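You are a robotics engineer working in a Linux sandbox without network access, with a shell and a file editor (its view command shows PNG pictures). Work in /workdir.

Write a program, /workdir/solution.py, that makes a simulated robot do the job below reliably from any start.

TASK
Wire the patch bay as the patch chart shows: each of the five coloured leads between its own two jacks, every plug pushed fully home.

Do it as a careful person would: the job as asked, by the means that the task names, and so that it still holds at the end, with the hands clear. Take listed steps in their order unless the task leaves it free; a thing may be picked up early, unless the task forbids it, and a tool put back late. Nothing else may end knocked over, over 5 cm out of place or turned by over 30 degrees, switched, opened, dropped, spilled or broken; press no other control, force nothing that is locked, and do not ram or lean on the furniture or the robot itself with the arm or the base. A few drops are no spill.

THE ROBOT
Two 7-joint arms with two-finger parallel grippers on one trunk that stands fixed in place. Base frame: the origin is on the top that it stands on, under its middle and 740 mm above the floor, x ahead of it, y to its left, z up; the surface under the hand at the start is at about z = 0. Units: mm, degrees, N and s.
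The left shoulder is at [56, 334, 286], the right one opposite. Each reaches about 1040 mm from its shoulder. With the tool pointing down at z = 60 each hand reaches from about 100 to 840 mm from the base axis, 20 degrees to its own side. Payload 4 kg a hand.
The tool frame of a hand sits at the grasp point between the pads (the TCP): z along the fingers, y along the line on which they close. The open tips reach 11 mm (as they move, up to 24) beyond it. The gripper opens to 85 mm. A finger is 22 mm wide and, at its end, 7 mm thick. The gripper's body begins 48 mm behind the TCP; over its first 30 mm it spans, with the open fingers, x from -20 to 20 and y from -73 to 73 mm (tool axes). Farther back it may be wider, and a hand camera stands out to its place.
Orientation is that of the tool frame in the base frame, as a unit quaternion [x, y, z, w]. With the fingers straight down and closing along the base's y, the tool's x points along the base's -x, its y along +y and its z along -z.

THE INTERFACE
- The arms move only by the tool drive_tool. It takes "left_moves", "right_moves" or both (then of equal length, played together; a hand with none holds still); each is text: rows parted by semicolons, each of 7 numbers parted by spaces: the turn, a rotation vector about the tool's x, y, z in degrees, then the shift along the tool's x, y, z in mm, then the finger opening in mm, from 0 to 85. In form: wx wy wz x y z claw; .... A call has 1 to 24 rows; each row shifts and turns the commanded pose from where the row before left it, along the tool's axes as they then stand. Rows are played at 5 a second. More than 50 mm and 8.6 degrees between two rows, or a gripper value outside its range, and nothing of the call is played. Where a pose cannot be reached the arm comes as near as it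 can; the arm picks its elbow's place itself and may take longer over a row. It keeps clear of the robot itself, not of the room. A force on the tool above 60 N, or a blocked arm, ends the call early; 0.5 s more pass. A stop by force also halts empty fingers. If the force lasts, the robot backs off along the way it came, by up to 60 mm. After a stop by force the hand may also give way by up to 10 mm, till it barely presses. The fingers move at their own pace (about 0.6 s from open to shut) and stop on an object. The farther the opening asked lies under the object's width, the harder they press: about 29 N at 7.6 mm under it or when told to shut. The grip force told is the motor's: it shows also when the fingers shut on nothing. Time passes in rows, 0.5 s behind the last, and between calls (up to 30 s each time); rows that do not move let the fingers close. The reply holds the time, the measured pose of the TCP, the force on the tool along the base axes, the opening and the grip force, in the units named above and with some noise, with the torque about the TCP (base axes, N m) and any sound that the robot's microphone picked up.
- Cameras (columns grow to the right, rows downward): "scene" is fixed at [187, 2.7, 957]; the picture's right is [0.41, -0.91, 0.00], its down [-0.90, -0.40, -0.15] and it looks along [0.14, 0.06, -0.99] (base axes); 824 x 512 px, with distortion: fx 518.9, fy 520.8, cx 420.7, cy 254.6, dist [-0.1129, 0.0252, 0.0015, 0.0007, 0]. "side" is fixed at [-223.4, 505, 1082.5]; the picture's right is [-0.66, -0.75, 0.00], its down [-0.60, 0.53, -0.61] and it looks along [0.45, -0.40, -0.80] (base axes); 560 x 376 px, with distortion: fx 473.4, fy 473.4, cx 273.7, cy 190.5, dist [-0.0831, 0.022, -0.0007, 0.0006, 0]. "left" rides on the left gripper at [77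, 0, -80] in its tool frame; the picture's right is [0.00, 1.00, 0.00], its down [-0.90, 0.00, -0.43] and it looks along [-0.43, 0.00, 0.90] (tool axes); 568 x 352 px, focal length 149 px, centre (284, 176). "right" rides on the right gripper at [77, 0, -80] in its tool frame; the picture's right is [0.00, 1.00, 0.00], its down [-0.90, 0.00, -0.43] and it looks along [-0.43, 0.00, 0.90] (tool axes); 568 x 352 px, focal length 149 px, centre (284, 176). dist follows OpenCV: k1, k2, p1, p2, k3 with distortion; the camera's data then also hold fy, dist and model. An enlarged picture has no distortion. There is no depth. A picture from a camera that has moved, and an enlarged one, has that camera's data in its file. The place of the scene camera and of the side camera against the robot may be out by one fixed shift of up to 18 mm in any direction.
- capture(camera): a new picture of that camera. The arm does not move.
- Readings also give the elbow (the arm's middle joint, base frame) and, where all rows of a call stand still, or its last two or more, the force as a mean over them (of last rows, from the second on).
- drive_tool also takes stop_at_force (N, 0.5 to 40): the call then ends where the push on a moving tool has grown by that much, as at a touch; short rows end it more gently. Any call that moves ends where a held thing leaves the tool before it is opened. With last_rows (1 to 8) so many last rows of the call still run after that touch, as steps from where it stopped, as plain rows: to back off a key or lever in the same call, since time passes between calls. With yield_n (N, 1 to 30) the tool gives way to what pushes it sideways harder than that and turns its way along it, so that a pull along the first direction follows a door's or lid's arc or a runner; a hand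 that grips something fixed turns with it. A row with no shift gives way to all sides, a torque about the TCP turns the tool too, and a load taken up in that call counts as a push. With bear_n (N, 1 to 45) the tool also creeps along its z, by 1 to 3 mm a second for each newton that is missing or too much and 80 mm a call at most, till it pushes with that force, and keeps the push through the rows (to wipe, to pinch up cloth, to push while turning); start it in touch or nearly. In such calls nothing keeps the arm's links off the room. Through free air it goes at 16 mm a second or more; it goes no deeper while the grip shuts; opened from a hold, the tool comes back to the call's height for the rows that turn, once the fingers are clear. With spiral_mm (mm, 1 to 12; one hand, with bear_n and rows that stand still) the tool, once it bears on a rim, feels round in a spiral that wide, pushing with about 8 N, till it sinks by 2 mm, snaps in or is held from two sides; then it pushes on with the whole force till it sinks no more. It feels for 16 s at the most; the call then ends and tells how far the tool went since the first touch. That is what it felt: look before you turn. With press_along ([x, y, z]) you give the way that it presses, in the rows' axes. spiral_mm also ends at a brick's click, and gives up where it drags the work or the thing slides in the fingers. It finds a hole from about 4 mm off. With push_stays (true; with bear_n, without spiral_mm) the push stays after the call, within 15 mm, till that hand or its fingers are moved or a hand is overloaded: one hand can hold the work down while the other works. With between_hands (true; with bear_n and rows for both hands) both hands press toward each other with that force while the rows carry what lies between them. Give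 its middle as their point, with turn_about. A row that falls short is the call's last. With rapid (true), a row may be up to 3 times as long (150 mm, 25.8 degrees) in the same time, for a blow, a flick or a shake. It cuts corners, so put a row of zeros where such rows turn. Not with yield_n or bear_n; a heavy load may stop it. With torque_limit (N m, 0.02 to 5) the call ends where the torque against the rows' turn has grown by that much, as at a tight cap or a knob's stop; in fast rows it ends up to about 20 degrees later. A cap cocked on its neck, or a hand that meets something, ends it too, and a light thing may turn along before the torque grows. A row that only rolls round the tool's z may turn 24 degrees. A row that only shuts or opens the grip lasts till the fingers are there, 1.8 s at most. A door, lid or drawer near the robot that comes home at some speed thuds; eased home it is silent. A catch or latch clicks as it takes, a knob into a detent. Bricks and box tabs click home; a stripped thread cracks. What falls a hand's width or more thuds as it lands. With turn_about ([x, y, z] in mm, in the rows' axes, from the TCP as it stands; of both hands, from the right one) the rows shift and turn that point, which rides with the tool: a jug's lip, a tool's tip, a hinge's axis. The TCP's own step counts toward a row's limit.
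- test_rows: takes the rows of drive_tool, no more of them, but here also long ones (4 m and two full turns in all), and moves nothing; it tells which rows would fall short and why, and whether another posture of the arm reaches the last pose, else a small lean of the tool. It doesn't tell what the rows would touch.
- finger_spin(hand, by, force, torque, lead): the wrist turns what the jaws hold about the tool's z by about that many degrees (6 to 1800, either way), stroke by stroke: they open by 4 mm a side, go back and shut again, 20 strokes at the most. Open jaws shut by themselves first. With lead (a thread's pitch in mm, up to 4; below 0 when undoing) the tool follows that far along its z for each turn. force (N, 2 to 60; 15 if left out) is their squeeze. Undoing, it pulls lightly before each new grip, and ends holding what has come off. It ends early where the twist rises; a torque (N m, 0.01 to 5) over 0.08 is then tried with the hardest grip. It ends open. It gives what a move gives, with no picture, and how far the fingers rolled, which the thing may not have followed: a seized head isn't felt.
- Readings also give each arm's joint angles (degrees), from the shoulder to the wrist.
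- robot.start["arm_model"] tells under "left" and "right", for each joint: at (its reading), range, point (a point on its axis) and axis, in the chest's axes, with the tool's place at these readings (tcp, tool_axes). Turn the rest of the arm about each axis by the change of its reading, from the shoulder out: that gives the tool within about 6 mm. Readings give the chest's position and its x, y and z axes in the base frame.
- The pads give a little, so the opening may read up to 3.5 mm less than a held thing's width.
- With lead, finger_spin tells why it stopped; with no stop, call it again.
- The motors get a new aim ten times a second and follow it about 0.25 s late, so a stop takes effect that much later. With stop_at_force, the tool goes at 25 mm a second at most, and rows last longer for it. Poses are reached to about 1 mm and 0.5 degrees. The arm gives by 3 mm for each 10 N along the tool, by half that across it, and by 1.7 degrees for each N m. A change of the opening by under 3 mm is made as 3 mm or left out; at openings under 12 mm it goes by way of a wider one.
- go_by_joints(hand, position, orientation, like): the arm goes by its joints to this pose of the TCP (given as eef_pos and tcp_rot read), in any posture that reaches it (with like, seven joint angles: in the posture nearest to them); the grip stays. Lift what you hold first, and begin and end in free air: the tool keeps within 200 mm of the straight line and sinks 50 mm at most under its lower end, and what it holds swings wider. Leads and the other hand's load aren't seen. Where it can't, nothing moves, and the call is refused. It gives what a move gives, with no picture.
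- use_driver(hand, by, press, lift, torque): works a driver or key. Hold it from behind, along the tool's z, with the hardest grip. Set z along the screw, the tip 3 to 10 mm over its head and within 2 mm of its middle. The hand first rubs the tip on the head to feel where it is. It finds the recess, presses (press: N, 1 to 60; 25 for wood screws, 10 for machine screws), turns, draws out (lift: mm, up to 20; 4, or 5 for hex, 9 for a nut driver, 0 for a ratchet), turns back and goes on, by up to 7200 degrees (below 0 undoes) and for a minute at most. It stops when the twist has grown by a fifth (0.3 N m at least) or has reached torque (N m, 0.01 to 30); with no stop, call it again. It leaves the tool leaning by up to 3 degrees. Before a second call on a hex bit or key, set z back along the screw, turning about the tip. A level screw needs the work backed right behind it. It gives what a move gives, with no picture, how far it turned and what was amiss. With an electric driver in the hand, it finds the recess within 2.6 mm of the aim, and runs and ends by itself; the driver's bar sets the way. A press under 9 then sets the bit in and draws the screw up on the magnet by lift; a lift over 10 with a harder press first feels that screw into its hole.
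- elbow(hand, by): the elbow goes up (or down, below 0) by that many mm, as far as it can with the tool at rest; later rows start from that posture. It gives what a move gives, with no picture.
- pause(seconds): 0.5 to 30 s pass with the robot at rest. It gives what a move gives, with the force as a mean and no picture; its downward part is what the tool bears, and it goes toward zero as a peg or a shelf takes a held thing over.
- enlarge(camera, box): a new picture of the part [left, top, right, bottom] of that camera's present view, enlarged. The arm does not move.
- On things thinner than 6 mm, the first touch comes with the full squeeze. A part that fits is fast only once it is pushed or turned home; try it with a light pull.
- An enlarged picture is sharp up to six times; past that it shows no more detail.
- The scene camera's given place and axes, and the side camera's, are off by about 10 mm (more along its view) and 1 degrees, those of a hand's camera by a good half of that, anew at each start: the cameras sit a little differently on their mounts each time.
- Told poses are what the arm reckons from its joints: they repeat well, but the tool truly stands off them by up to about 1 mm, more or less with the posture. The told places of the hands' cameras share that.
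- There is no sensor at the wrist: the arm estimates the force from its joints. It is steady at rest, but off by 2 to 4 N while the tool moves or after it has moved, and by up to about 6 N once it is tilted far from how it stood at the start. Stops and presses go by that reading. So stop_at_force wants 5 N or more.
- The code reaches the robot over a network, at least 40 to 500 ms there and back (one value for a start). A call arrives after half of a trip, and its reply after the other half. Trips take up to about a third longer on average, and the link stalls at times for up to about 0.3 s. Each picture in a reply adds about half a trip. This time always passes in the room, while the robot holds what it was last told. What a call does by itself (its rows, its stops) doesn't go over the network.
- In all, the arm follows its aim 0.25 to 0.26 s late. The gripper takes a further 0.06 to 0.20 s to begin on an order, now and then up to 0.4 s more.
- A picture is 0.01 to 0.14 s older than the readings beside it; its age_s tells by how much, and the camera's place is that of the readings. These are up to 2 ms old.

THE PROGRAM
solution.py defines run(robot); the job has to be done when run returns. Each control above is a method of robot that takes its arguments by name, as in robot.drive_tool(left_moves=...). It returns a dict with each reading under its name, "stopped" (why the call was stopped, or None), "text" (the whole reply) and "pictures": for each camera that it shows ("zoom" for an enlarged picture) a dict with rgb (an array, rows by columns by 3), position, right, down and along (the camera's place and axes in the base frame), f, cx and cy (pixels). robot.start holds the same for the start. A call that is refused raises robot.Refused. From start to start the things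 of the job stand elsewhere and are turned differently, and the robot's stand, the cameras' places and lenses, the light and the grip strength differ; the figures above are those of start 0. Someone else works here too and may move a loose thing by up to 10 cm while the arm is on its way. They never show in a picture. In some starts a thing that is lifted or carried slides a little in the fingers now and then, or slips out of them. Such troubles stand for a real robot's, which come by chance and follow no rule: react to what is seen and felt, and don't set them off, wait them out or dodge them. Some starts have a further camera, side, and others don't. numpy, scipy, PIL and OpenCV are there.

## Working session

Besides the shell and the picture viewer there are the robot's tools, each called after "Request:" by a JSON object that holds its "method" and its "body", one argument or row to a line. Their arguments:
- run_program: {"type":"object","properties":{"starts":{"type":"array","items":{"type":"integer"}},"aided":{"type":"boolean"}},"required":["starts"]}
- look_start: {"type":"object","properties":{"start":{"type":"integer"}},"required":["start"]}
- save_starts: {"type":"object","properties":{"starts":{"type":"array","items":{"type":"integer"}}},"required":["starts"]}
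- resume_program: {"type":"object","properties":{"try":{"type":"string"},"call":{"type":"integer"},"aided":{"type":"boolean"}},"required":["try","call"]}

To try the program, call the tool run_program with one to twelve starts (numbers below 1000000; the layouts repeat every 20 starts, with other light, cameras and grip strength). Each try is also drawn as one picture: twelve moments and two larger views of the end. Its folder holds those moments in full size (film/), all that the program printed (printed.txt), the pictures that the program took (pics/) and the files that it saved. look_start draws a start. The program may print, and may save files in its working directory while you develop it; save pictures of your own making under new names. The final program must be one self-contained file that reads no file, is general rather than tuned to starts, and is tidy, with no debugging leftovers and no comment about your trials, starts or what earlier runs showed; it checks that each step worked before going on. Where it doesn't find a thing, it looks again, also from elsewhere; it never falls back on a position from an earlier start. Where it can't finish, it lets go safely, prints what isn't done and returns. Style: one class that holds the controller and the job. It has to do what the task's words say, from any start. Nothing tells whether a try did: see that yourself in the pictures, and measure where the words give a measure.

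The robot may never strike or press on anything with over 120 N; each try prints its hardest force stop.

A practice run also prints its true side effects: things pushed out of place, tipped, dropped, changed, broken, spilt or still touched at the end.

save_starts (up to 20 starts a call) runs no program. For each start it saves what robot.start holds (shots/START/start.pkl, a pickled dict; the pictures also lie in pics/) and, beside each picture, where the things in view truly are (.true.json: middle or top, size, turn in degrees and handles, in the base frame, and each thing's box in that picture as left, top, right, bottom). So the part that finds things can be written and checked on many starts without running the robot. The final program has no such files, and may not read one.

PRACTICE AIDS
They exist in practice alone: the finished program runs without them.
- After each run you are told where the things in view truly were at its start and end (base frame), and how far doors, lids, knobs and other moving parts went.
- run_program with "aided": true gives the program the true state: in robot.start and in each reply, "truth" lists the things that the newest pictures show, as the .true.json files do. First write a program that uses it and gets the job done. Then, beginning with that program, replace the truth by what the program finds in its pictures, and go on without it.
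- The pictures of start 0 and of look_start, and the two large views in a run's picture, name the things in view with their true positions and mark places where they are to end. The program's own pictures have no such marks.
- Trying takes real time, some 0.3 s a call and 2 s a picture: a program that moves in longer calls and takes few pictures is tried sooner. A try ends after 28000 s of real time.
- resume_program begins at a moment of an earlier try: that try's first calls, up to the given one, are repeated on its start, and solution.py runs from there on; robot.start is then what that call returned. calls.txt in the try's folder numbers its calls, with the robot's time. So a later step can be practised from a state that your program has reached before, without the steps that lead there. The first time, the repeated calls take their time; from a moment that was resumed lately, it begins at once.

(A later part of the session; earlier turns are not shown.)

```bash
cd /workdir; cat src/d_see.py; cat dev.py t_loop.py
```

```text
    # ------------------------------------------------------------ pictures

    def corrected(self, picture, mount):
        """The picture with its camera's place and axes set right by a mount's shift and turn."""
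        axes = np.column_stack([picture["right"], picture["down"], picture["along"]])
        right, down, along = (axes @ Rotation.from_rotvec(mount[3:], degrees=True).as_matrix()).T
        return dict(picture, position=picture["position"] + axes @ mount[:3], right=right, down=down, along=along)

    def told_camera(self, hand):
        """The hand's camera as it stands now, from its place on the tool at the start."""
        start = self.robot.start
        first = start["pictures"][hand]
        place, axes = self.tool(hand)
        turn = axes @ Rotation.from_quat(start[hand + "_tcp_rot"]).as_matrix().T
        return dict(first, position=place + turn @ (first["position"] - start[hand + "_eef_pos"]),
                    **{axis: turn @ first[axis] for axis in ("right", "down", "along")})

    def photograph(self, hand, points, radius):
        """An enlarged picture of these points and of what lies within the radius round them."""
        mount = self.mounts.get(hand, np.zeros(6))
        camera = self.corrected(self.told_camera(hand), mount)
        around = np.reshape(points, (-1, 1, 3)) + radius * np.array(
            [camera["right"], -camera["right"], camera["down"], -camera["down"]])
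        pixels = project(camera, around.reshape(-1, 3))
        size = np.array(camera["rgb"].shape[1::-1], float)
        low, high = np.clip(pixels.min(0), 0, size), np.clip(pixels.max(0), 0, size)
        half = size / 2 * np.clip(((high - low) / size).max(), 1 / 6, 1)
        middle = np.clip((low + high) / 2, half, size - half)
        box = [int(x) for x in np.rint(np.r_[middle - half, middle + half])]
        told = self.ask("enlarge", camera=hand, box=box)["pictures"]["zoom"]
        return dict(self.corrected(told, mount), cast=self.casts.get(hand))

    def views_of(self, hand, target, distance, slants=(0.0, 20.0, 35.0), sweep=0.0):
        """Options that hold the hand's camera this far from a target and then sweep it sideways."""
        options = []
        for heading in self.stance(hand)[3] + np.arange(-180.0, 180.0, 22.5):
            for slant in slants:
                stance = stance_with(CAMERA_AT + [0, 0, distance], target, heading, slant)
                route = side_steps(stance, sweep)
                if self.route_clearance(hand, route) > 10:
                    options.append({"hand": hand, "route": route, "cost": slant / 30 + self.loop_cost(stance[None])[0]})
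        return options

    def fresh_view(self, hand, options, seen_from):
        """Goes to the view that differs most from the last few, and adds it to them; False if there is none."""
        for option in options if seen_from else ():
            apart = Rotation.from_matrix(axes_of(option["route"][0])) * Rotation.concatenate(seen_from[-4:]).inv()
            option["cost"] = -np.minimum(np.degrees(apart.magnitude()), 100).min() / 15
        plan = self.choose(options)
        if plan:
            self.begin(plan)
            seen_from.append(Rotation.from_matrix(self.tool(hand)[1]))
        return bool(plan)

    def search(self, score, start, spread, rounds=12, count=200):
        """Climbs a score by random trials in a narrowing cloud; the best trial and its score."""
        best, cloud = np.array(start, float), np.diag(np.square(spread, dtype=float))
        for _ in range(rounds):
            trials = self.random.multivariate_normal(best, cloud, count)
            trials[0] = best
            scores = score(trials)
            order = np.argsort(-scores)
            steps = trials[order[:count // 8]] - best
            best, cloud = trials[order[0]], 0.25 * cloud + 0.6 * steps.T @ steps / len(steps)
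        return best, scores[order[0]]

    # ------------------------------------------------------------ the bay

    @staticmethod
    def ring_map(grey, step):
        """How much each pixel of a top view looks like the middle of a jack, from -1 to 1."""
        reach = int(11 / step)
        radius = np.hypot(*np.mgrid[-reach:reach + 1, -reach:reach + 1]) * step
        ring = (ramp(radius, 2.7, 4.3) * ramp(radius, 8.8, 7.2)).astype(np.float32)
        seen = cv2.erode((grey > 0).astype(np.float32), np.ones(radius.shape))
        return np.pad(cv2.matchTemplate(grey, ring, cv2.TM_CCOEFF_NORMED), reach) * seen

    def find_bay(self, picture, middle, half):
        """The bay's x, y and heading from its grid of jacks, the share of them that show, and the grid's scale."""
        step = 1.5
        points = grid(np.add(half, 114), step) + np.r_[middle, BAY_TOP]
        rings = ramp(self.ring_map(sample(picture, log_grey(picture), points), step), 0.35, 0.75)
        rings = cv2.GaussianBlur(cv2.dilate(rings, np.ones((3, 3))), (0, 0), 0.7)
        edge, (rows, cols) = int(114 / step), rings.shape
        best = (None, -1.0, 1.0)
        for heading in np.arange(-200.0, -20.0, 1.5):
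            for scale in (0.92, 0.96, 1.0, 1.04, 1.08):
                offsets = np.rint(scale * JACKS @ turned(heading).T / step).astype(int)
                total = sum(rings[edge + j:rows - edge + j, edge + i:cols - edge + i] for i, j, _ in offsets)
                _, share, _, (col, row) = cv2.minMaxLoc(total / len(JACKS))
                if share > best[1]:
                    best = (np.r_[points[row + edge, col + edge, :2], heading], share, scale)
        return best

    def ring_sightings(self, picture, bay, scale):
        """The jacks that show plainly in a picture, and their pixels."""
        step, axes = 0.33, turned(bay[2])
        marks, pixels = [], []
        for jack in JACKS:
            middle = np.r_[bay[:2], BAY_TOP] + scale * axes @ jack
            grey = sample(picture, log_grey(picture), middle + scale * grid((19, 19), step) @ axes.T)
            quality, offset = self.peak(self.ring_map(grey, step))
            if quality > 0.7 and grey.min() > 0:
                marks.append(jack)
                pixels.append(project(picture, middle + scale * axes @ np.r_[offset * step, 0]))
        return np.reshape(marks, (-1, 3)), np.reshape(pixels, (-1, 2))

    @staticmethod
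    def peak(match):
        """The height of a map's peak and its place from the map's middle, to a part of a pixel."""
        _, height, _, (col, row) = cv2.minMaxLoc(match)
        if not (0 < row < match.shape[0] - 1 and 0 < col < match.shape[1] - 1):
            return 0.0, np.zeros(2)
        lines = np.array([match[row, col - 1:col + 2], match[row - 1:row + 2, col]])
        fine = (lines[:, 2] - lines[:, 0]) / np.maximum(4 * lines[:, 1] - 2 * lines[:, 0] - 2 * lines[:, 2], 1e-9)
        return height, [col, row] + fine - (np.array(match.shape[::-1]) - 1) / 2

    @staticmethod
    def top_points(pose, marks):
        """Marks of the bay's top in the base frame, for a pose of x, y, heading, rise and two tilts."""
        tilt = Rotation.from_rotvec([pose[4], pose[5], 0], degrees=True).as_matrix()
        return np.r_[pose[:2], BAY_TOP + pose[3]] + marks @ (turned(pose[2]) @ tilt).T

    def calibrate(self, hand):
        """Looks at the jacks from several sides and works out how the hand's camera sits on its mount."""
        sightings, seen_from = [], []
        for count in range(12):
            distance, slants = (230.0, (-40.0, -30.0)) if count % 2 else (290.0, (0.0, 20.0, 35.0))
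            if not self.fresh_view(hand, self.views_of(hand, self.on_bay(np.zeros(3)), distance, slants), seen_from):
                continue
            for radius in (60.0, 170.0):
                picture = self.photograph(hand, self.on_bay(JACKS), radius)
                bay, share, scale = self.find_bay(picture, self.bay[:2], (130, 130))
                if share > 0.6:
                    self.bay = bay
                    marks, pixels = self.ring_sightings(picture, bay, scale)
                    sightings += [(picture, marks, pixels)] * (len(marks) >= 6)
                    break
            if len(sightings) >= 6 and self.fit_mount(hand, sightings[-6:]):
                return True
        return False

    def fit_mount(self, hand, sightings):
        """Fits the camera's mount and the bay's pose to sightings of the jacks; False if they disagree."""
        def misses(x):
            return [(project(self.corrected(picture, x[:6]), self.top_points(x[6:], marks)) - pixels).ravel()
                    for picture, marks, pixels in sightings]

        def misfit(x):
            return np.r_[np.concatenate(misses(x)), x[:3] / 20, x[3:6] / 3, x[9] / 1.5, x[10:] / 0.5]

        x = least_squares(misfit, np.r_[np.zeros(6), self.bay, np.zeros(3)], loss="soft_l1").x
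        sightings = [(picture, *self.ring_sightings(self.corrected(picture, x[:6]), x[6:9], 1.0))
                     for picture, _, _ in sightings]
        x = least_squares(misfit, x, loss="soft_l1", f_scale=0.5).x
        self.last_quality = [np.abs(miss).mean() if len(miss) else 9 for miss in misses(x)]
        if any(len(miss) < 8 or np.abs(miss).mean() > 0.8 for miss in misses(x)):
            return False
        self.mounts[hand], self.bay = x[:6], x[6:9]
        pictures = [self.corrected(picture, x[:6]) for picture, _, _ in sightings]
        self.learn_top(hand, pictures, self.top_points(x[6:], grid(BAY_HALF - [14, 3], MAP_STEP)))
        return True

    def learn_top(self, hand, pictures, points):
        """Notes the camera's cast on the bay's grey top and, the first time, the print on that top."""
        colours = np.vstack([sample(picture, picture["rgb"], points[::8, ::8]).reshape(-1, 3) for picture in pictures])
        self.casts[hand] = np.median(log_hue(colours[colours.max(1) > 0])[:2], 1)
        if self.print_map is None:
            details = [fine_detail(sample(picture, log_grey(picture), points), 4 / MAP_STEP) for picture in pictures]
            self.print_map = np.mean(details, 0).astype(np.float32)

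    def match_top(self, picture, bay, reach, shrink, window=np.s_[:, :]):
        """How well the print on the bay's top fits a picture near a pose, and the shift that fits best."""
        step = MAP_STEP * shrink
        known = cv2.GaussianBlur(self.print_map, (0, 0), shrink / 2)[window][::shrink, ::shrink]
        corner = grid(BAY_HALF - [14, 3], MAP_STEP)[window][0, 0]
        border = int(reach / step)
        rows, cols = np.mgrid[-border:known.shape[0] + border, -border:known.shape[1] + border] * step
        points = self.top_points(np.r_[bay, 0, 0, 0], corner + np.stack([cols, rows, 0 * rows], -1))
        grey = cv2.GaussianBlur(log_grey(picture), (0, 0), shrink / 3)
        seen = fine_detail(sample(picture, grey, points), 4 / step)
        energy = cv2.matchTemplate(seen * seen, np.ones_like(known), cv2.TM_CCORR)
        own = np.sum(known * known)
        quality, offset = self.peak(cv2.matchTemplate(seen, known, cv2.TM_CCORR) / np.sqrt(own * np.maximum(energy, own)))
        return quality, (turned(bay[2]) @ np.r_[offset * step, 0])

    def track_bay(self, picture, reach=12, turns=np.arange(-2.0, 2.1, 1.0), least=0.25):
        """Brings the bay's pose up to date from a picture; False if it doesn't show there."""
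        poses = self.bay + np.outer(turns, UP)
        qualities, shifts = zip(*(self.match_top(picture, pose, reach, 3) for pose in poses))
        best = int(np.argmax(qualities))
        self.last_quality = qualities[best]
        if qualities[best] < least or best in (0, len(poses) - 1):
            return False
        low, high, next_high = qualities[best - 1:best + 2]
        turn = (turns[1] - turns[0]) * (next_high - low) / (4 * high - 2 * low - 2 * next_high)
        self.bay = poses[best] + shifts[best] + turn * UP
        return True

    def look_for_bay(self, hand):
        """Checks on the bay from where the hand is, far round its last pose if need be; whether it shows."""
        camera = self.told_camera(hand)
        sights = unit(self.on_bay(JACKS) - camera["position"])
        if np.mean((sights[:, 2] < -0.5) & (sights @ camera["along"] > 0.6)) < 0.5:
            return False
        picture = self.photograph(hand, self.on_bay(JACKS), 130.0)
        return self.track_bay(picture) or self.track_bay(picture, 140, np.arange(-90.0, 90.1, 1.5), 0.28)

    def jack_places(self, picture):
        """Where the jacks are, in height too, from how the pieces of the bay's print lie in a picture."""
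        spots, size = grid(BAY_HALF - [14, 3], MAP_STEP), int(32 / MAP_STEP)
        marks, pixels = [], []
        for row in range(0, len(spots) - size + 1, size // 2):
            for col in range(0, spots.shape[1] - size + 1, size // 2):
                window = np.s_[row:row + size, col:col + size]
                ink = np.square(self.print_map[window])
                quality, shift = self.match_top(picture, self.bay, 4, 1, window) if ink.mean() > 0.08 else (0.0, None)
                if quality > 0.6:
                    marks.append(np.average(spots[window].reshape(-1, 3), 0, ink.ravel()))
                    pixels.append(project(picture, self.on_bay(marks[-1]) + shift))
        marks, pixels = np.reshape(marks, (-1, 3)), np.reshape(pixels, (-1, 2))

        def misfit(pose):
            return np.r_[(project(picture, self.top_points(pose, marks)) - pixels).ravel(),
                         (pose[:3] - self.bay) / [4, 4, 2], pose[3] / 1.5, pose[4:] / 0.3]

        pose = least_squares(misfit, np.r_[self.bay, 0, 0, 0], loss="soft_l1", f_scale=0.5).x
        self.last_quality = (len(marks), pose[3], np.median(np.abs(misfit(pose))))
        return self.top_points(pose, JACKS)

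    # ------------------------------------------------------------ the chart

    @staticmethod
    def on_chart(charts, spots):
        """Spots of the chart's face, counted from the middle of its diagram, for a batch of chart poses."""
        up_face = spots[:, 1] + CHART_PANEL_AT
        local = np.column_stack([spots[:, 0], up_face * np.sin(CHART_LEAN), up_face * np.cos(CHART_LEAN)])
        return (charts * [1, 1, 0])[:, None] + local @ turned(charts[:, 2]).transpose(0, 2, 1)

    def find_chart(self, pictures):
        """The chart's x, y and heading, from its dark diagram on the pale card, and how plainly it shows."""
        along = np.linspace(-0.9, 0.9, 8)
        rim = np.vstack([[(t, s) for t in along for s in (-1, 1)], [(s, t) for t in along[1:-1] for s in (-1, 1)]])
        normals = np.where(np.abs(rim) == 1, rim, 0)
        dark = [rim * CHART_PANEL_HALF - normals * inset for inset in (3, 8)]
        pale = [rim * CHART_PANEL_HALF + normals * [wide, high] for wide, high in ((4, 3), (30, 5), (65, 4))]
        greys = [cv2.GaussianBlur(log_grey(picture), (0, 0), 1.0) for picture in pictures]

        def score(charts):
            total = 0.0
            for picture, grey in zip(pictures, greys):
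                inside = sample(picture, grey, self.on_chart(charts, np.vstack(dark))).reshape(len(charts), 2, -1)
                outside = sample(picture, grey, self.on_chart(charts, np.vstack(pale))).reshape(len(charts), 3, -1)
                contrast = ramp(outside[:, :, None] - inside[:, None], 0.1, 0.8) * (inside[:, None] > 0)
                total = total + contrast.mean((1, 2, 3))
            return total / len(pictures)

        aside, behind, turn = np.meshgrid(np.arange(-260, 261, 20), np.arange(90, 350, 6), np.arange(-21, 22, 6))
        places = self.on_bay(np.stack([aside, behind, 0 * turn], -1).reshape(-1, 3))
        charts = np.column_stack([places[:, :2], self.bay[2] + turn.ravel()])
        starts = charts[np.argsort(-score(charts))[:4]]
        return max((self.search(score, start, [8, 8, 3]) for start in starts), key=lambda found: found[1])

    def read_chart(self, picture):
        """Each colour's two jacks, from the dots of the diagram; None if they don't read plainly."""
        spots = (CHART_DOTS[:, None] + grid((3, 3), 1.5)[..., :2].reshape(-1, 2)).reshape(-1, 2)
        colours = sample(picture, picture["rgb"], self.on_chart(self.chart[None], spots)).reshape(len(JACKS), -1, 3)
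        red, blue, light = log_hue(np.median(colours, 1), picture["cast"])
        names = list(HUES)
        hues = np.array([HUES[name] for name in names for _ in range(2)])
        cost = np.hypot(red[:, None] - hues[:, 0], blue[:, None] - hues[:, 1])
        whites = [name == "white" for name in names for _ in range(2)]
        cost[:, whites] += (light.max() - light)[:, None]
        dots, slots = linear_sum_assignment(cost)
        if cost[dots, slots].max() > 0.55:
            return None
        return {name: sorted(dots[slots // 2 == k].tolist()) for k, name in enumerate(names)}

import pickle,json,glob,time,sys,types,os
src=''.join(open(f).read() for f in sorted(glob.glob('/workdir/src/[a-y]_*.py')))
exec(compile(src,'solution','exec'))
from PIL import Image
def load(p):
    d=json.load(open(p+'.json')); d={k:(np.array(v) if isinstance(v,list) else v) for k,v in d.items()}
    d['rgb']=np.array(Image.open(p+'.png').convert('RGB')); return d
def truth(i):
    th={}
    for f in sorted(glob.glob(f'/workdir/shots/{i}/pics/*.true.json')):
        for t in json.load(open(f))['things']: th[(t['name'],tuple(t['centre']))]=t
    return list(th.values())
def job(i):
    s=pickle.load(open(f'/workdir/shots/{i%20}/start.pkl','rb')); return PatchBayJob(types.SimpleNamespace(start=s))
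np.set_printoptions(precision=2,suppress=True,linewidth=160)
def runlog(name):
    d=glob.glob(f'/workdir/runs/{name}*')[0] if not os.path.isdir(f'/workdir/runs/{name}') else f'/workdir/runs/{name}'
    L=pickle.load(open(d+'/log.pkl','rb')); fs=sorted(glob.glob(d+'/pics/*_zoom.png'),key=lambda f:int(os.path.basename(f).split('_')[0]))
    for p in L['pics']: p['file']=fs[p['zoom']-1] if p['zoom']<=len(fs) else None
    return L
def rgb(p):
    if p['rgb'] is None: p['rgb']=np.array(Image.open(p['file']).convert('RGB'))
    return p
def montage(ims,cols,w=480,labels=None,out='/workdir/v/a.png'):
    h=int(w*352/568); T=[]
    for k,im in enumerate(ims):
        c=cv2.resize(np.ascontiguousarray(im[...,::-1]),(w,h),interpolation=cv2.INTER_AREA if w<568 else cv2.INTER_CUBIC)
        if labels: cv2.putText(c,str(labels[k]),(4,14),0,0.5,(0,255,255),1)
        T.append(c)
    while len(T)%cols: T.append(np.zeros_like(T[0]))
    cv2.imwrite(out,np.vstack([np.hstack(T[i:i+cols]) for i in range(0,len(T),cols)]))
def show(name,calls,cols=4,w=480):
    P=[p for p in runlog(name)['pics'] if p['call'] in calls and p['file']]
    montage([rgb(p)['rgb'] for p in P],cols,w,[p['call'] for p in P])
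from dev import *
for name in sys.argv[1:]:
    L=runlog(name); print(name); last={}
    for p in L['pics']:
        if not p['truth']: continue
        R=turned(p['bay'][2]); o=np.r_[p['bay'][:2],53]
        for c in HUES:
            pl=[t for t in p['truth'] if t['name']==c+' plug' and abs(t['centre'][2]-60.5)<2 and t['tilt']<4]; ld=[t for t in p['truth'] if t['name']==c+' patch lead']
            if len(pl)==2 and ld:
                m=(np.array(ld[0]['centre'])-o)@R; yaw=[round(wrap(t['yaw']-p['bay'][2])) for t in pl]
                if c not in last or np.linalg.norm(m-last[c])>12:
                    last[c]=m; print('  ',p['call'],c,'mid',m.round(),'top',ld[0]['top_z']-53,'jacks',[int(np.argmin(np.linalg.norm(JACKS[:,:2]-((np.array(t['centre'])-o)@R)[:2],axis=1))) for t in pl],'yaw',yaw,[((np.array(k)-o)@R).round().astype(int).tolist() for k in ld[0]['corners']])
```

```bash
cd /workdir; cat runs/019_start24/printed.txt | cut -c1-230; ls runs/019_start24
```

```text
[14 t45 r61] calib left True res 0.29 [0.7, -2.06, 0.16, -0.06, -0.15, 0.4] [247.3  47.6 -99.2]
[21 t64 r86]   BEGIN FAILED right True [ 238.6   38.7  260.1 -142.6   -0.1  -30.4] [177.   62.3 263.   -7.6   0.    0. ] None
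[30 t89 r120] calib right True res 0.11 [-0.95, 0.11, -11.15, 0.34, 0.79, -0.02] [246.7  50.  -98.2]
[37 t101 r144] survey right [223. -38.]  b[255,78,9,-78,7] y[226,34,9,-78,5] y[187,26,9,-78,5]
[42 t115 r164] survey right [-224.  -39.]  g[0,180,7,33,0] g[22,147,7,33,0] b[258,74,9,-79,7] w[-230,64,7,-67,1] w[-193,79,7,-67,1] r[-287,-102,8,-56,3] r[-254,-80,7,-56,0] y[229,30,9,-78,5] y[190,23,9,-78,5]
[47 t125 r183] survey right [ 38. 129.]  g[-3,179,7,33,-1] g[19,146,8,33,-2] b[255,76,9,-78,7] w[-233,62,7,-66,1] w[-196,77,7,-67,1] r[-288,-105,8,-55,3] r[-255,-83,7,-55,0] y[185,26,9,-80,-6] y[226,32,9,-78,5]
[52 t140 r208] survey right [   0. -149.]  g[-2,178,9,38,-5] g[20,145,9,37,-5] b[257,77,9,-78,7] w[-231,63,7,-67,1] w[-195,79,7,-67,1] r[-287,-103,8,-55,3] r[-254,-81,7,-55,0] y[187,27,9,-80,-6] y[228,33,9,-78,5]
[52 t140 r208] WIRE green
[53 t153 r219]  pick right cost 0.3 angle 45.0 roll 0.0 head 38 
[65 t191 r286]  show right first right {'right': 3, 'left': 8} cost 0.3 heads 30/168 z 165 slant -45  
[72 t206 r317]   hang  off [4.  6.4 0.8] tilt 5 fit 0.77 edges 1.55 [0.78, 1.55, 1.55, 1.55, 1.55] true tilt 7 err [-2.2  0.1 -1.2]
[77 t216 r334]   HOLD NONE [ 2.4  1.1  2.7 11.  -0.4] 0.89 tilt 11.1 true 6 dcentre [ 1.   0.8 -0.9]
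[79 t218 r339]   HOLD NONE [ 2.2  0.7  3.2  5.7 -0.2] 0.98 tilt 5.7 true 6 dcentre [0.3 0.5 0.6]
[79 t218 r339]   LINE UP FAILED 3 [247.4  50.  -98.3] 0.55 [ 2.2  0.7  3.2  5.7 -0.2] 0.98 tilt 5.7 true 6 dcentre [0.3 0.5 0.6] 13.5
[79 t218 r339]   HAND OVER
[84 t234 r363]  show left first left {'left': 3, 'right': 8} cost 0.2 heads 165/28 z 165 slant -45  
[92 t250 r388]   hang NONE off [-20.6   1.6  25.8] tilt 22 fit 0.75 edges 1.09 [0.74, 0.94, 0.95, 1.08, 1.09] true tilt 32 err [-9.4 -3.2 -3.5]
[93 t253 r390]   CATCH FAILED [(85, 40, 400, ''), (87, 40, 314, ''), (89, 40, 249, ''), (91, 40, 250, ''), (93, 40, 313, '')]
[95 t260 r400]  show left first left {'left': 3, 'right': 8} cost 0.1 heads 165/28 z 245 slant -45  
[102 t274 r419]   hang  off [-14.7   3.2  26.4] tilt 32 fit 0.96 edges 1.22 [0.59, 0.7, 0.78, 1.17, 1.22] true tilt 32 err [-1.3 -0.7 -1.1]
[107 t285 r433]   hang NONE off [-1.4  2.9 -0.2] tilt 12 fit 0.53 edges 0.75 [0.55, 0.59, 0.66, 0.72, 0.75] true tilt 32 err [-3.1 -0.9 -2.6]
[108 t287 r435]   CATCH FAILED [(99, 40, 330, ''), (101, 40, 329, ''), (104, 40, 373, ''), (106, 40, 332, ''), (108, 40, 413, '')]
[110 t294 r445]  show left first left {'left': 8, 'right': 3} cost 0.2 heads 150/28 z 165 slant -45  
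[117 t308 r470]   hang  off [-13.9   7.   25.3] tilt 26 fit 0.90 edges 1.23 [0.66, 0.91, 1.1, 1.21, 1.23] true tilt 32 err [-1.  -0.8 -1.7]
[122 t320 r484]   hang  off [ 0.6 -0.5  1.2] tilt 31 fit 1.13 edges 1.55 [0.65, 0.69, 0.78, 1.54, 1.55] true tilt 32 err [ 0.2 -0.7  0.1]
[127 t332 r498]   hang  off [-0.3 -0.2 -0.1] tilt 31 fit 1.13 edges 1.59 [0.67, 0.71, 1.37, 1.59, 1.59] true tilt 32 err [-0.1 -0.8 -0. ]
[132 t342 r511]   hang  off [-0.6  0.6 -0.8] tilt 32 fit 1.13 edges 1.54 [0.7, 0.78, 1.54, 1.54, 1.54] true tilt 32 err [-0.6 -0.2 -0.8]
[133 t345 r514]   CATCH FAILED [(124, 40, 305, ''), (126, 40, 267, ''), (129, 40, 305, ''), (131, 40, 267, ''), (133, 40, 356, '')]
[135 t353 r525]  show left first left {'left': 3, 'right': 8} cost 0.3 heads 165/1 z 245 slant -45  
[142 t366 r554]   hang  off [-15.8   2.6  25.5] tilt 32 fit 1.07 edges 1.37 [0.59, 0.75, 0.88, 0.89, 1.37] true tilt 32 err [-2.  -0.3 -1. ]
[147 t378 r568]   hang  off [ 1.8 -0.6  0.8] tilt 32 fit 1.12 edges 1.53 [0.5, 0.58, 0.95, 1.53, 1.53] true tilt 32 err [-0.3 -0.9 -0.2]
[152 t388 r581]   hang  off [-0.9  0.4 -0.7] tilt 32 fit 1.14 edges 1.56 [0.6, 0.66, 0.94, 1.56, 1.56] true tilt 32 err [-1.1 -0.5 -0.9]
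[157 t398 r593]   hang  off [-0.2  0.1 -0.1] tilt 32 fit 1.14 edges 1.57 [0.64, 0.65, 0.75, 1.21, 1.57] true tilt 32 err [-1.1 -0.4 -0.9]
[158 t401 r597]   CATCH FAILED [(149, 40, 371, ''), (151, 40, 328, ''), (154, 40, 369, ''), (156, 40, 328, ''), (158, 40, 410, '')]
[160 t407 r604]  show left first left {'left': 3, 'right': 8} cost 0.3 heads 165/56 z 165 slant -45  
[167 t422 r628]   hang  off [-13.9   6.2  26. ] tilt 31 fit 0.99 edges 1.26 [0.67, 0.7, 0.83, 1.26, 1.26] true tilt 32 err [-1.2 -0.4 -0.6]
[172 t432 r642]   hang  off [-0.  -0.3 -0. ] tilt 32 fit 1.14 edges 1.45 [0.56, 1.15, 1.45, 1.45, 1.45] true tilt 32 err [-0.9 -0.6 -0.6]
[182 t451 r676]   push [-0.2 13.1  0. ] 3 [-0.3  0.   0.3 -1.3  1. ] 1.52 tilt 1.6 true 2 dcentre [-1.3  0.1  1.5]
[192 t472 r715]   push [ 0.1 11.1  0. ] 8 [ 0.2 -0.  -0.1 -1.  -0.4] 1.21 tilt 1.0 true 2 dcentre [0.5 0.  0.9]
[194 t476 r722] WIRE blue
[202 t484 r738] survey right [254.  77.]  b[255,78,7,-78,1] b[294,85,7,-78,0] w[-233,63,7,-67,1] w[-197,79,7,-67,1] r[-289,-103,8,-55,3] r[-256,-81,7,-55,0] y[226,33,9,-79,-6] y[187,25,8,-79,-2]
[202 t484 r739]  pick right cost 1.1 angle 55.0 roll 0.0 head -78 swing
[214 t532 r811]  show right first left {'left': 7, 'right': 2} cost 4.1 heads 28/165 z 183 slant -10 swing 
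[221 t546 r833]   hang  off [13.1 26.1  6.4] tilt 4 fit 0.69 edges 1.73 [1.06, 1.26, 1.72, 1.72, 1.73] true tilt 4 err [-2.3  0.5 -1.6]
[226 t557 r851]   hang  off [-0.2  0.1  0.9] tilt 3 fit 0.80 edges 1.82 [1.07, 1.33, 1.82, 1.82, 1.82] true tilt 4 err [-2.3  0.6 -0.7]
[241 t581 r912]   ENTER MISSED 7 [247.2  48.2 -99.2] [71.0, -1.06, 0.17] [ 0.7  0.4 -0.5  4.7  1. ] 1.25 tilt 4.8 true 1 dcentre [0.6 0.2 0.4]
[259 t604 r970]   ENTER [ 5.5 -0. ] 7 [247.1  48.6 -99.2] [74.0, -1.13, 0.14] [ 0.7  0.3 -0.8  4.1  1.1] 1.28 tilt 4.2 true 1 dcentre [ 0.2  0.6 -0.1]
[261 t607 r977]   PUSH FAILED [20.6  1.1  1. ] 7 [ 0.7  0.3 -0.8  4.1  1.1] 1.28 tilt 4.2 true 1 dcentre [ 0.2  0.6 -0.1]
[269 t619 r1008]   push [ 0.  13.2  0. ] 7 [ 0.3 -0.3 -0.2 -0.1  1. ] 1.29 tilt 1.3 true 0 dcentre [-1.6 -0.   1.7]
[282 t641 r1051]   push [-0.  10.1  0. ] 2 [-0.3  0.6  2.2  4.1 -0.3] 1.29 tilt 0.8 true 2 dcentre [-0.4  0.7  2.2]
[284 t646 r1057] WIRE red
[285 t652 r1065]  pick left cost 0.9 angle 45.0 roll 0.0 head -55 swing
[296 t689 r1140]  show left first left {'left': 0, 'right': 10} cost 1.4 heads 165/28 z 165 slant -45 swing FAILED
[297 t689 r1144]  show left first left {'left': 0, 'right': 10} cost 1.4 heads 165/28 z 245 slant -45 swing FAILED
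[298 t689 r1149]  show left first left {'left': 0, 'right': 10} cost 1.7 heads 165/56 z 165 slant -45 swing FAILED
[299 t689 r1154]  show left first left {'left': 0, 'right': 10} cost 1.8 heads 165/1 z 245 slant -45 swing FAILED
[300 t689 r1158]  show left first left {'left': 0, 'right': 10} cost 1.8 heads 165/56 z 245 slant -45 swing FAILED
[301 t689 r1163]  show left first left {'left': 0, 'right': 10} cost 2.2 heads 165/-27 z 245 slant -45 swing FAILED
[305 t712 r1186]   LAID DOWN [ 18.7 144.1 205.4]
[305 t712 r1186] WIRE red
[310 t717 r1194] survey left [223. -37.]  w[-236,56,7,-66,1] w[-200,72,7,-66,1] y[226,34,8,-78,5] y[187,26,8,-78,5]
[315 t725 r1207] survey left [-227.  -43.]  w[-196,74,7,-67,1] w[-233,58,8,-67,3] r[-1,121,7,-21,-1] r[-69,108,8,-98,-5] y[226,34,8,-78,5] y[187,26,8,-78,5]
[315 t725 r1208]  pick left cost 0.6 angle 55.0 roll 0.0 head -21 
[326 t760 r1284]  show left first right {'right': 10, 'left': 0} cost 2.4 heads 169/30 z 183 slant -45 swing FAILED
[327 t760 r1291]  show left first right {'right': 10, 'left': 0} cost 3.2 heads 169/30 z 251 slant -45 swing FAILED
[328 t760 r1296]  show left first left {'left': 0, 'right': 10} cost 3.4 heads 165/2 z 205 slant -45 swing FAILED
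[329 t760 r1303]  show left first left {'left': 0, 'right': 10} cost 4.0 heads 165/29 z 205 slant -45 swing FAILED
[330 t760 r1308]  show left first left {'left': 0, 'right': 10} cost 4.3 heads 165/57 z 205 slant -45 swing FAILED
[331 t760 r1314]  show left first right {'right': 10, 'left': 0} cost 4.9 heads 169/60 z 183 slant -45 swing FAILED
[334 t785 r1335]   LAID DOWN [ 17.7 145.2 205.7]
[334 t785 r1335] WIRE red
[339 t791 r1347] survey left [223. -40.]  w[-196,74,7,-67,1] w[-232,58,8,-67,3] r[-10,121,8,-121,4] r[15,148,12,-32,-11] y[188,27,7,-78,1] y[227,34,8,-78,2]
[339 t791 r1348]  pick left cost 2.4 angle 55.0 roll -12.0 head -29 
[350 t825 r1416]  show left first right {'right': 0, 'left': 10} cost 6.1 heads 170/60 z 183 slant -45 swing FAILED
[351 t825 r1422]  show left first right {'right': 10, 'left': 0} cost 5.9 heads 170/60 z 251 slant -45 swing FAILED
[352 t825 r1426]  show left first left {'left': 0, 'right': 10} cost 6.6 heads 165/30 z 165 slant -45 swing FAILED
[353 t825 r1431]  show left first left {'left': 0, 'right': 10} cost 6.7 heads 165/30 z 245 slant -45 swing FAILED
[354 t825 r1436]  show left first left {'left': 0, 'right': 10} cost 7.0 heads 165/57 z 165 slant -45 swing FAILED
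[355 t825 r1441]  show left first left {'left': 0, 'right': 10} cost 7.1 heads 165/57 z 245 slant -45 swing FAILED
[358 t847 r1459]   LAID DOWN [ 15.9 144.1 206.6]
[358 t847 r1459] WIRE white
[358 t847 r1460]  pick left cost 2.1 angle 66.0 roll 0.0 head -67 swing
[370 t882 r1531]  show left first right {'right': 11, 'left': 1} cost 2.9 heads 142/30 z 211 slant -45 swing FAILED
[371 t882 r1539]  show left first left {'left': 1, 'right': 11} cost 3.1 heads 165/2 z 245 slant -45 swing FAILED
[372 t882 r1545]  show left first left {'left': 1, 'right': 11} cost 3.1 heads 165/30 z 205 slant -45 swing FAILED
[373 t882 r1550]  show left first left {'left': 1, 'right': 11} cost 3.3 heads 165/57 z 205 slant -45 swing FAILED
[374 t882 r1555]  show left first left {'left': 1, 'right': 11} cost 4.8 heads 165/2 z 205 slant -45 swing FAILED
[375 t882 r1559]  show left first right {'right': 11, 'left': 1} cost 5.6 heads 142/30 z 251 slant -45 swing FAILED
[379 t906 r1578]   LAID DOWN [-233.9   53.8  206.8]
[379 t906 r1578] WIRE white
[384 t912 r1591] survey left [223. -40.]  r[-50,107,7,-137,-1] y[188,26,7,-78,1] y[227,34,7,-78,2]
[389 t922 r1606] survey left [-225.  -34.]  w[-231,60,8,-127,-5] w[-220,117,8,-168,3] r[-48,111,7,-137,-1] y[190,31,7,-78,1] y[229,39,7,-78,2]
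[389 t922 r1607]  pick left cost 1.3 angle 55.0 roll 0.0 head -127 
[399 t956 r1679]  show left first left {'left': 1, 'right': 11} cost 5.7 heads 150/29 z 245 slant -45 swing FAILED
[400 t956 r1682]  show left first left {'left': 1, 'right': 11} cost 5.7 heads 165/57 z 245 slant -45 swing FAILED
[401 t956 r1688]  show left first left {'left': 1, 'right': 11} cost 6.1 heads 135/29 z 165 slant -45 swing FAILED
[402 t956 r1696]  show left first right {'right': 11, 'left': 1} cost 6.2 heads 169/60 z 211 slant -45 swing FAILED
[403 t956 r1703]  show left first left {'left': 1, 'right': 11} cost 9.7 heads 150/29 z 245 slant -45 swing FAILED
[407 t979 r1729]   LAID DOWN [-234.8   60.6  204.2]
[407 t979 r1729] WIRE white
[413 t986 r1742]   BAY True [ 5.1 -3.4 -0.1] 0.58
[413 t986 r1746] survey left [223. -45.]  r[-51,106,7,-136,-1] y[226,34,8,-78,3] y[187,27,8,-78,5]
[418 t998 r1760] survey left [-227.  -46.]  w[-247,55,9,-52,-5] r[-53,101,8,-133,2] y[226,34,8,-78,3] y[187,27,8,-78,5]
[423 t1006 r1774] survey left [-247.   55.]  w[-248,53,16,-50,-17] w[-280,76,10,-95,-9] r[-53,101,8,-133,2] y[226,34,8,-78,3] y[187,27,8,-78,5]
[423 t1006 r1775]  pick left cost 0.6 angle 45.0 roll 0.0 head -50 swing
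[434 t1044 r1853]  show left first left {'left': 11, 'right': 1} cost 3.6 heads 135/29 z 165 slant -45 swing FAILED
[435 t1044 r1861]  show left first left {'left': 11, 'right': 1} cost 4.1 heads 135/2 z 245 slant -45 swing FAILED
[436 t1044 r1866]  show left first left {'left': 1, 'right': 11} cost 4.6 heads 165/57 z 165 slant -45 swing FAILED
[437 t1044 r1871]  show left first left {'left': 11, 'right': 1} cost 5.4 heads 135/29 z 205 slant -45 swing FAILED
[442 t1066 r1899]   LAID DOWN [-238.3   55.9  206.9]
[442 t1066 r1899] WIRE yellow
[443 t1072 r1909]  pick right cost 0.9 angle 55.0 roll 0.0 head -78 
[455 t1108 r1982]  show right first right {'right': 5, 'left': 6} cost 1.4 heads 45/168 z 245 slant -45 swing FAILED
[456 t1108 r1986]  show right first right {'right': 5, 'left': 6} cost 2.2 heads 30/141 z 165 slant -10 swing FAILED
[457 t1108 r1993]  show right first left {'left': 6, 'right': 5} cost 2.5 heads 56/165 z 251 slant -45 swing FAILED
[458 t1108 r2003]  show right first left {'left': 6, 'right': 5} cost 3.4 heads 28/165 z 183 slant -10 swing FAILED
[459 t1108 r2007]  show right first right {'right': 5, 'left': 6} cost 3.4 heads 30/168 z 165 slant -10 swing FAILED
[463 t1131 r2038]   LAID DOWN [ -3.2 179.7 204.8]
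[463 t1131 r2038] WIRE yellow
[468 t1136 r2056] survey right [225. -39.]  r[10,148,25,-40,4] r[-47,106,8,-134,2]
[474 t1151 r2074] survey right [-223.  -40.]  w[-241,63,14,8,-14] w[-267,79,8,8,2] r[12,146,25,-40,4] r[-45,105,8,-134,2]
[479 t1159 r2090] survey right [ 40. 129.]  w[-243,62,14,8,-14] w[-269,78,8,8,2] r[-52,107,8,-135,4] y[-24,166,20,164,-23] y[-42,192,8,-165,-2]
[479 t1159 r2091]  pick right cost -0.1 angle 45.0 roll 0.0 head 164 
[490 t1199 r2183]  show right first right {'right': 5, 'left': 6} cost 1.8 heads 30/141 z 245 slant -45 swing FAILED
[491 t1199 r2191]  show right first right {'right': 5, 'left': 6} cost 2.1 heads 45/-164 z 245 slant -45 swing FAILED
[492 t1199 r2207]  show right first right {'right': 5, 'left': 6} cost 4.3 heads 30/141 z 205 slant -45 swing FAILED
[493 t1199 r2217]  show right first left {'left': 6, 'right': 5} cost 4.6 heads 29/135 z 251 slant -45 swing FAILED
[498 t1226 r2257]   LAID DOWN [ -1.8 177.3 206.2]
DEV CAP
[498 t1226 r2257] END seated 4 places 11
calls.txt
film
film.png
log.pkl
pics
printed.txt
solution.py
```

```bash
cd /workdir; cat runs/019_start21/printed.txt | cut -c1-200 | sed -n 7,200p | grep -v "swing FAILED"
```

```text
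[56 t170 r237]  pick left cost 0.9 angle 45.0 roll 0.0 head -9 swing
[76 t234 r346]   LAID DOWN [ 98.3 160.2 205.7]
[76 t234 r346] WIRE green
[81 t240 r360] survey left [224. -40.]  g[113,207,7,4,0] g[81,136,8,41,-5] b[258,-102,7,-77,-1] b[297,-94,7,-77,0] w[-212,19,8,-122,-2] w[-177,-1,10,-122,-9] r[-270,-93,7,-131,0] r[-240,-119,7,-132,-1
[81 t240 r361]  pick left cost 0.6 angle 55.0 roll -6.0 head 42 
[94 t301 r447]  show left first left {'left': 8, 'right': 3} cost 1.4 heads -150/-22 z 165 slant -45 swing 
[102 t321 r472]   hang  off [-23.3 -58.3   9.2] tilt 3 fit 1.06 edges 1.83 [1.81, 1.83, 1.83, 1.83, 1.83] true tilt 3 err [ 0.7  0.  -0.8]
[107 t332 r487]   hang  off [1.1 0.  0.3] tilt 3 fit 1.13 edges 1.89 [0.73, 1.06, 1.89, 1.89, 1.89] true tilt 3 err [ 1.8  0.1 -0.5]
[117 t352 r524]   push [-0.1 13.5  0. ] 8 [ 0.3  0.2  0.5 -0.5  0.7] 1.55 tilt 1.3 true 1 dcentre [-0.2  0.2 -0.1]
[122 t364 r542]   HOLD  [-0.6 -0.4  0.5 -0.6  0. ] 1.02 tilt 0.4 true 0 dcentre [ 1.1  0.7 -0.6]
[129 t375 r564]   PUSH FAILED [ 9.2 30.9  0. ] 3 [-0.6 -0.4  0.5 -0.6  0. ] 1.02 tilt 0.4 true 0 dcentre [ 1.1  0.7 -0.6]
[132 t378 r574]   HOLD  [-1.   0.   0.1  0.  -0.2] 1.03 tilt 0.3 true 0 dcentre [ 1.1  0.4 -0.2]
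[138 t389 r593]   push [ 0.1 13.4  0. ] 3 [-1.   0.   0.1  0.  -0.2] 1.03 tilt 0.3 true 0 dcentre [ 1.1  0.4 -0.2]
[141 t395 r600] WIRE blue
    !! call 143 stopped in row 1 (right hand): the arm was blocked (upper arm on something outside); the commanded pose is now the measured one
[143 t406 r612]   BEGIN FAILED right True [ 249.5 -152.   400.7 -115.9    1.4    0.6] [ 247.8 -149.9  400.  -115.1    0.     0. ] stopped in row 1 (right hand): the arm was blocked (upper arm on somet
[143 t406 r612]   PARK FAILED right [ 249.5 -152.   400.7 -115.9    1.4    0.6] [-43.9, 22.2, -117.4, 94.7, 21.0, 96.4, 170.8]
[143 t406 r612]  pick left cost 3.0 angle 45.0 roll 0.0 head -77 swing
[157 t460 r685]  show left first left {'left': 7, 'right': 2} cost 1.6 heads -150/33 z 245 slant -45 swing 
    !! call 159 stopped (right hand): the arm was blocked; the commanded pose is now the measured one
    !! call 160 stopped in row 21 (right hand): the arm was blocked; the commanded pose is now the measured one
[160 t474 r703]   BEGIN FAILED right True [399.8   9.1 393.3 -67.1   2.  -40.8] [406.   16.6 393.2 -77.5   0.  -45. ] stopped in row 21 (right hand): the arm was blocked; the commanded pose is now the
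[160 t474 r703]   CATCH FAILED [(155, 14, 480, ''), (157, 14, 538, ''), (158, 41, 400, ''), (158, 41, 400, ''), (160, 41, 393, 'stop')]
    !! call 161 stopped (right hand): the force on the tool passed its limit at 60 N (the readings are from after the stop); the commanded pose is now the measured one
[163 t482 r714]  show left first left {'left': 7, 'right': 2} cost 0.6 heads -135/60 z 245 slant -45  
[170 t496 r739]   hang  off [  7.4 -13.6  11.2] tilt 3 fit 0.81 edges 1.53 [0.82, 0.85, 1.52, 1.53, 1.53] true tilt 3 err [ 0.4 -1.4 -0.8]
[180 t517 r776]   push [ 0.1 13.   0. ] 7 [1.3 0.4 0.3 7.6 0.2] 1.40 tilt 7.6 true 8 dcentre [ 0.   0.1 -0.1]
[193 t541 r846]   push [-0.2  9.2  0. ] 2 [ 0.3  1.1 -0.2  0.4  0.3] 1.31 tilt 0.4 true 1 dcentre [0.4 1.4 1.3]
[195 t545 r853] WIRE red
[198 t556 r865]  pick left cost 0.1 angle 45.0 roll 0.0 head -131 
[209 t594 r939]  show left first left {'left': 0, 'right': 10} cost 2.8 heads -135/33 z 165 slant -10  
[217 t614 r981]   hang  off [14.9 31.2  9.7] tilt 19 fit 1.04 edges 1.54 [0.78, 0.8, 1.03, 1.54, 1.54] true tilt 27 err [ 1.4 -2.6  0.3]
[222 t625 r999]   hang  off [-3.7  1.2 -1.9] tilt 26 fit 1.16 edges 1.83 [0.7, 0.84, 0.97, 1.83, 1.83] true tilt 27 err [ 0.  -1.2 -1.1]
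[232 t645 r1054]   push [ 0.1 11.5  0. ] 0 [-0.2  0.3  0.2 -0.5  1.2] 1.42 tilt 1.3 true 1 dcentre [-1.   0.2 -1.1]
[242 t665 r1108]   push [-0.8  9.4  0. ] 10 [-0.3  0.1 -0.4  0.7  0.2] 1.30 tilt 0.7 true 0 dcentre [0.6 1.1 0.6]
[244 t670 r1116] WIRE white
[246 t679 r1127]  pick left cost 0.7 angle 55.0 roll 0.0 head -122 
[257 t717 r1219]  show left first left {'left': 1, 'right': 11} cost 3.7 heads -180/5 z 165 slant -45 swing 
[265 t735 r1250]   hang  off [ 13.3 -12.5  10.7] tilt 3 fit 0.98 edges 2.07 [0.57, 0.65, 2.07, 2.07, 2.07] true tilt 3 err [ 1.2 -0.6 -1.3]
[280 t761 r1342]   ENTER MISSED 1 [ 375.8  254.2 -130. ] [14.0, -0.36, 0.24] [ 0.3 -0.  -0.3  1.2  0.6] 1.47 tilt 1.4 true 3 dcentre [-0.5 -0.1 -0.8]
[299 t789 r1460]   ENTER MISSED 1 [ 376.  254. -130.] [15.0, -0.32, 0.14] [ 0.3 -0.2 -0.4 -1.4 -0.8] 1.45 tilt 1.6 true 2 dcentre [ 0.  -0.1 -1.4]
[307 t802 r1513]   PUSH FAILED [10.5 42.9  0. ] 1 [-0.1 -0.1 -0.  -2.5 -0.1] 1.42 tilt 2.4 true 2 dcentre [-0.4  0.5 -0.4]
[308 t805 r1524]   HAND OVER
[318 t830 r1582]  show right first right {'right': 11, 'left': 1} cost 4.7 heads -30/145 z 165 slant -45 swing 
[325 t847 r1609]   hang NONE off [  7.9 -79.   10. ] tilt 13 fit 0.32 edges 0.74 [0.61, 0.61, 0.63, 0.65, 0.74] true tilt 39 err [ 16.1 -80.8 -22.8]
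[326 t851 r1615]   CATCH FAILED [(319, 40, 400, ''), (320, 40, 314, ''), (322, 40, 249, ''), (324, 40, 250, ''), (326, 40, 312, '')]
[330 t862 r1637]  show right first right {'right': 11, 'left': 1} cost 4.7 heads 0/-133 z 165 slant -45 swing 
[338 t880 r1668]   hang  off [-71.1 -71.9   8.8] tilt 8 fit 0.23 edges 1.16 [0.61, 0.68, 0.88, 1.05, 1.16] true tilt 33 err [  8.1 -24.  -26.1]
[343 t893 r1687]   hang NONE off [ -3.7 -30.6  -3.3] tilt 14 fit 0.36 edges 0.95 [0.58, 0.66, 0.75, 0.79, 0.95] true tilt 33 err [  7.7 -52.7 -29.2]
[344 t896 r1691]   CATCH FAILED [(335, 40, 249, ''), (337, 40, 249, ''), (340, 40, 246, ''), (342, 40, 247, ''), (344, 40, 301, '')]
[349 t911 r1731]   LAID DOWN [297.7 -96.3 204.3]
[349 t911 r1731] WIRE white
[354 t918 r1747] survey right [222. -38.]  w[285,-81,8,-113,-5] w[95,-82,42,-91,-60] y[206,-50,9,-85,-5] y[166,-54,8,-85,-4]
[354 t918 r1748]  pick right cost 0.6 angle 55.0 roll 6.0 head -114 
[365 t969 r1863]  show right first right {'right': 11, 'left': 1} cost 5.4 heads 0/173 z 245 slant -45 swing 
[373 t985 r1900]   hang NONE off [-18.3  65.7  57.7] tilt 23 fit 0.36 edges 0.76 [0.66, 0.68, 0.71, 0.73, 0.76] true tilt 34 err [-16.   15.8  38.5]
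[374 t988 r1904]   CATCH FAILED [(366, 40, 400, ''), (368, 40, 393, ''), (370, 40, 329, ''), (372, 40, 330, ''), (374, 40, 394, '')]
[376 t994 r1915]  show right first right {'right': 11, 'left': 1} cost 5.3 heads 0/173 z 165 slant -45  
[384 t1012 r1948]   hang NONE off [-27.   66.5  67.8] tilt 13 fit 0.27 edges 0.88 [0.61, 0.63, 0.7, 0.82, 0.88] true tilt 33 err [-23.   16.7  48. ]
[385 t1016 r1953]   CATCH FAILED [(377, 40, 400, ''), (379, 40, 313, ''), (381, 40, 249, ''), (383, 40, 250, ''), (385, 40, 313, '')]
[387 t1022 r1965]  show right first right {'right': 11, 'left': 1} cost 6.8 heads 0/-132 z 205 slant -45  
[394 t1036 r2005]   hang NONE off [ 78.8 -51.3  62.7] tilt 8 fit 0.42 edges 1.00 [0.68, 0.74, 0.75, 0.96, 1.0] true tilt 34 err [  72.7 -100.2   42.7]
[395 t1040 r2009]   CATCH FAILED [(388, 40, 401, ''), (389, 40, 353, ''), (391, 40, 290, ''), (393, 40, 289, ''), (395, 40, 353, '')]
[398 t1046 r2022]  show right first right {'right': 11, 'left': 1} cost 6.9 heads 0/-160 z 205 slant -45  
[405 t1060 r2059]   hang NONE off [-92.8  24.7 -12.9] tilt 20 fit 0.44 edges 0.95 [0.8, 0.81, 0.84, 0.9, 0.95] true tilt 33 err [-108.   -20.7  -31.2]
[406 t1064 r2064]   CATCH FAILED [(399, 40, 400, ''), (400, 40, 353, ''), (402, 40, 288, ''), (404, 40, 290, ''), (406, 40, 354, '')]
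[408 t1070 r2075]  show right first right {'right': 11, 'left': 1} cost 8.7 heads 0/173 z 245 slant -45  
[416 t1087 r2119]   hang NONE off [-51.7 -40.  -29.4] tilt 18 fit 0.39 edges 0.84 [0.61, 0.67, 0.76, 0.8, 0.84] true tilt 33 err [-45.8 -85.3 -48.9]
[417 t1091 r2124]   CATCH FAILED [(409, 40, 400, ''), (411, 40, 394, ''), (413, 40, 329, ''), (415, 40, 330, ''), (417, 40, 392, '')]
[422 t1107 r2156]   LAID DOWN [295.1 -91.9 204.5]
[422 t1107 r2156] WIRE white
[427 t1114 r2171] survey right [225. -40.]  w[272,-128,7,60,0] w[295,-90,15,-63,-16] y[206,-50,9,-85,-5] y[167,-54,9,-85,-5]
[427 t1114 r2172]  pick right cost 0.1 angle 45.0 roll 0.0 head -63 
[442 t1175 r2295]   LAID DOWN [293.2 -93.  204. ]
[442 t1175 r2295] WIRE yellow
[442 t1175 r2295]  pick right cost 0.5 angle 45.0 roll 0.0 head -85 swing
[463 t1234 r2463]   LAID DOWN [ 255.1 -101.1  206.8]
[463 t1234 r2463] WIRE yellow
[468 t1240 r2476] survey right [225. -40.]  w[339,-166,7,53,0] w[256,-58,7,155,1] y[157,-95,7,-107,0] y[254,-92,10,-91,-9]
[468 t1240 r2477]  pick right cost -0.0 angle 45.0 roll 0.0 head -91 
[485 t1303 r2637]   LAID DOWN [ 95.4 162.1 203.6]
[485 t1303 r2637] WIRE yellow
[490 t1310 r2652] survey right [225. -39.]  w[207,103,8,163,-3] w[91,31,60,-62,1] y[79,217,7,-180,1] y[93,158,10,177,-9]
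[490 t1310 r2653]  pick right cost 0.4 angle 45.0 roll 0.0 head 177 
[510 t1372 r2778]   LAID DOWN [ 256.4 -102.3  206.8]
    !! call 513 stopped in row 10 (right hand): the arm was blocked (upper arm on something outside); the commanded pose is now the measured one
[513 t1380 r2787]   BEGIN FAILED right False [385.1  76.6 263.2  92.3  -0.9  34.7] [459.7  64.4 233.6 114.7   0.   35. ] stopped in row 10 (right hand): the arm was blocked (upper arm on something out
[520 t1392 r2808] inspect 8:0/0.83 3:0/0.69 7:0/0.83 2:0/0.84 0:0/0.72 10:0/0.96   
DEV CAP
[520 t1392 r2808] END seated 6 places 11
```

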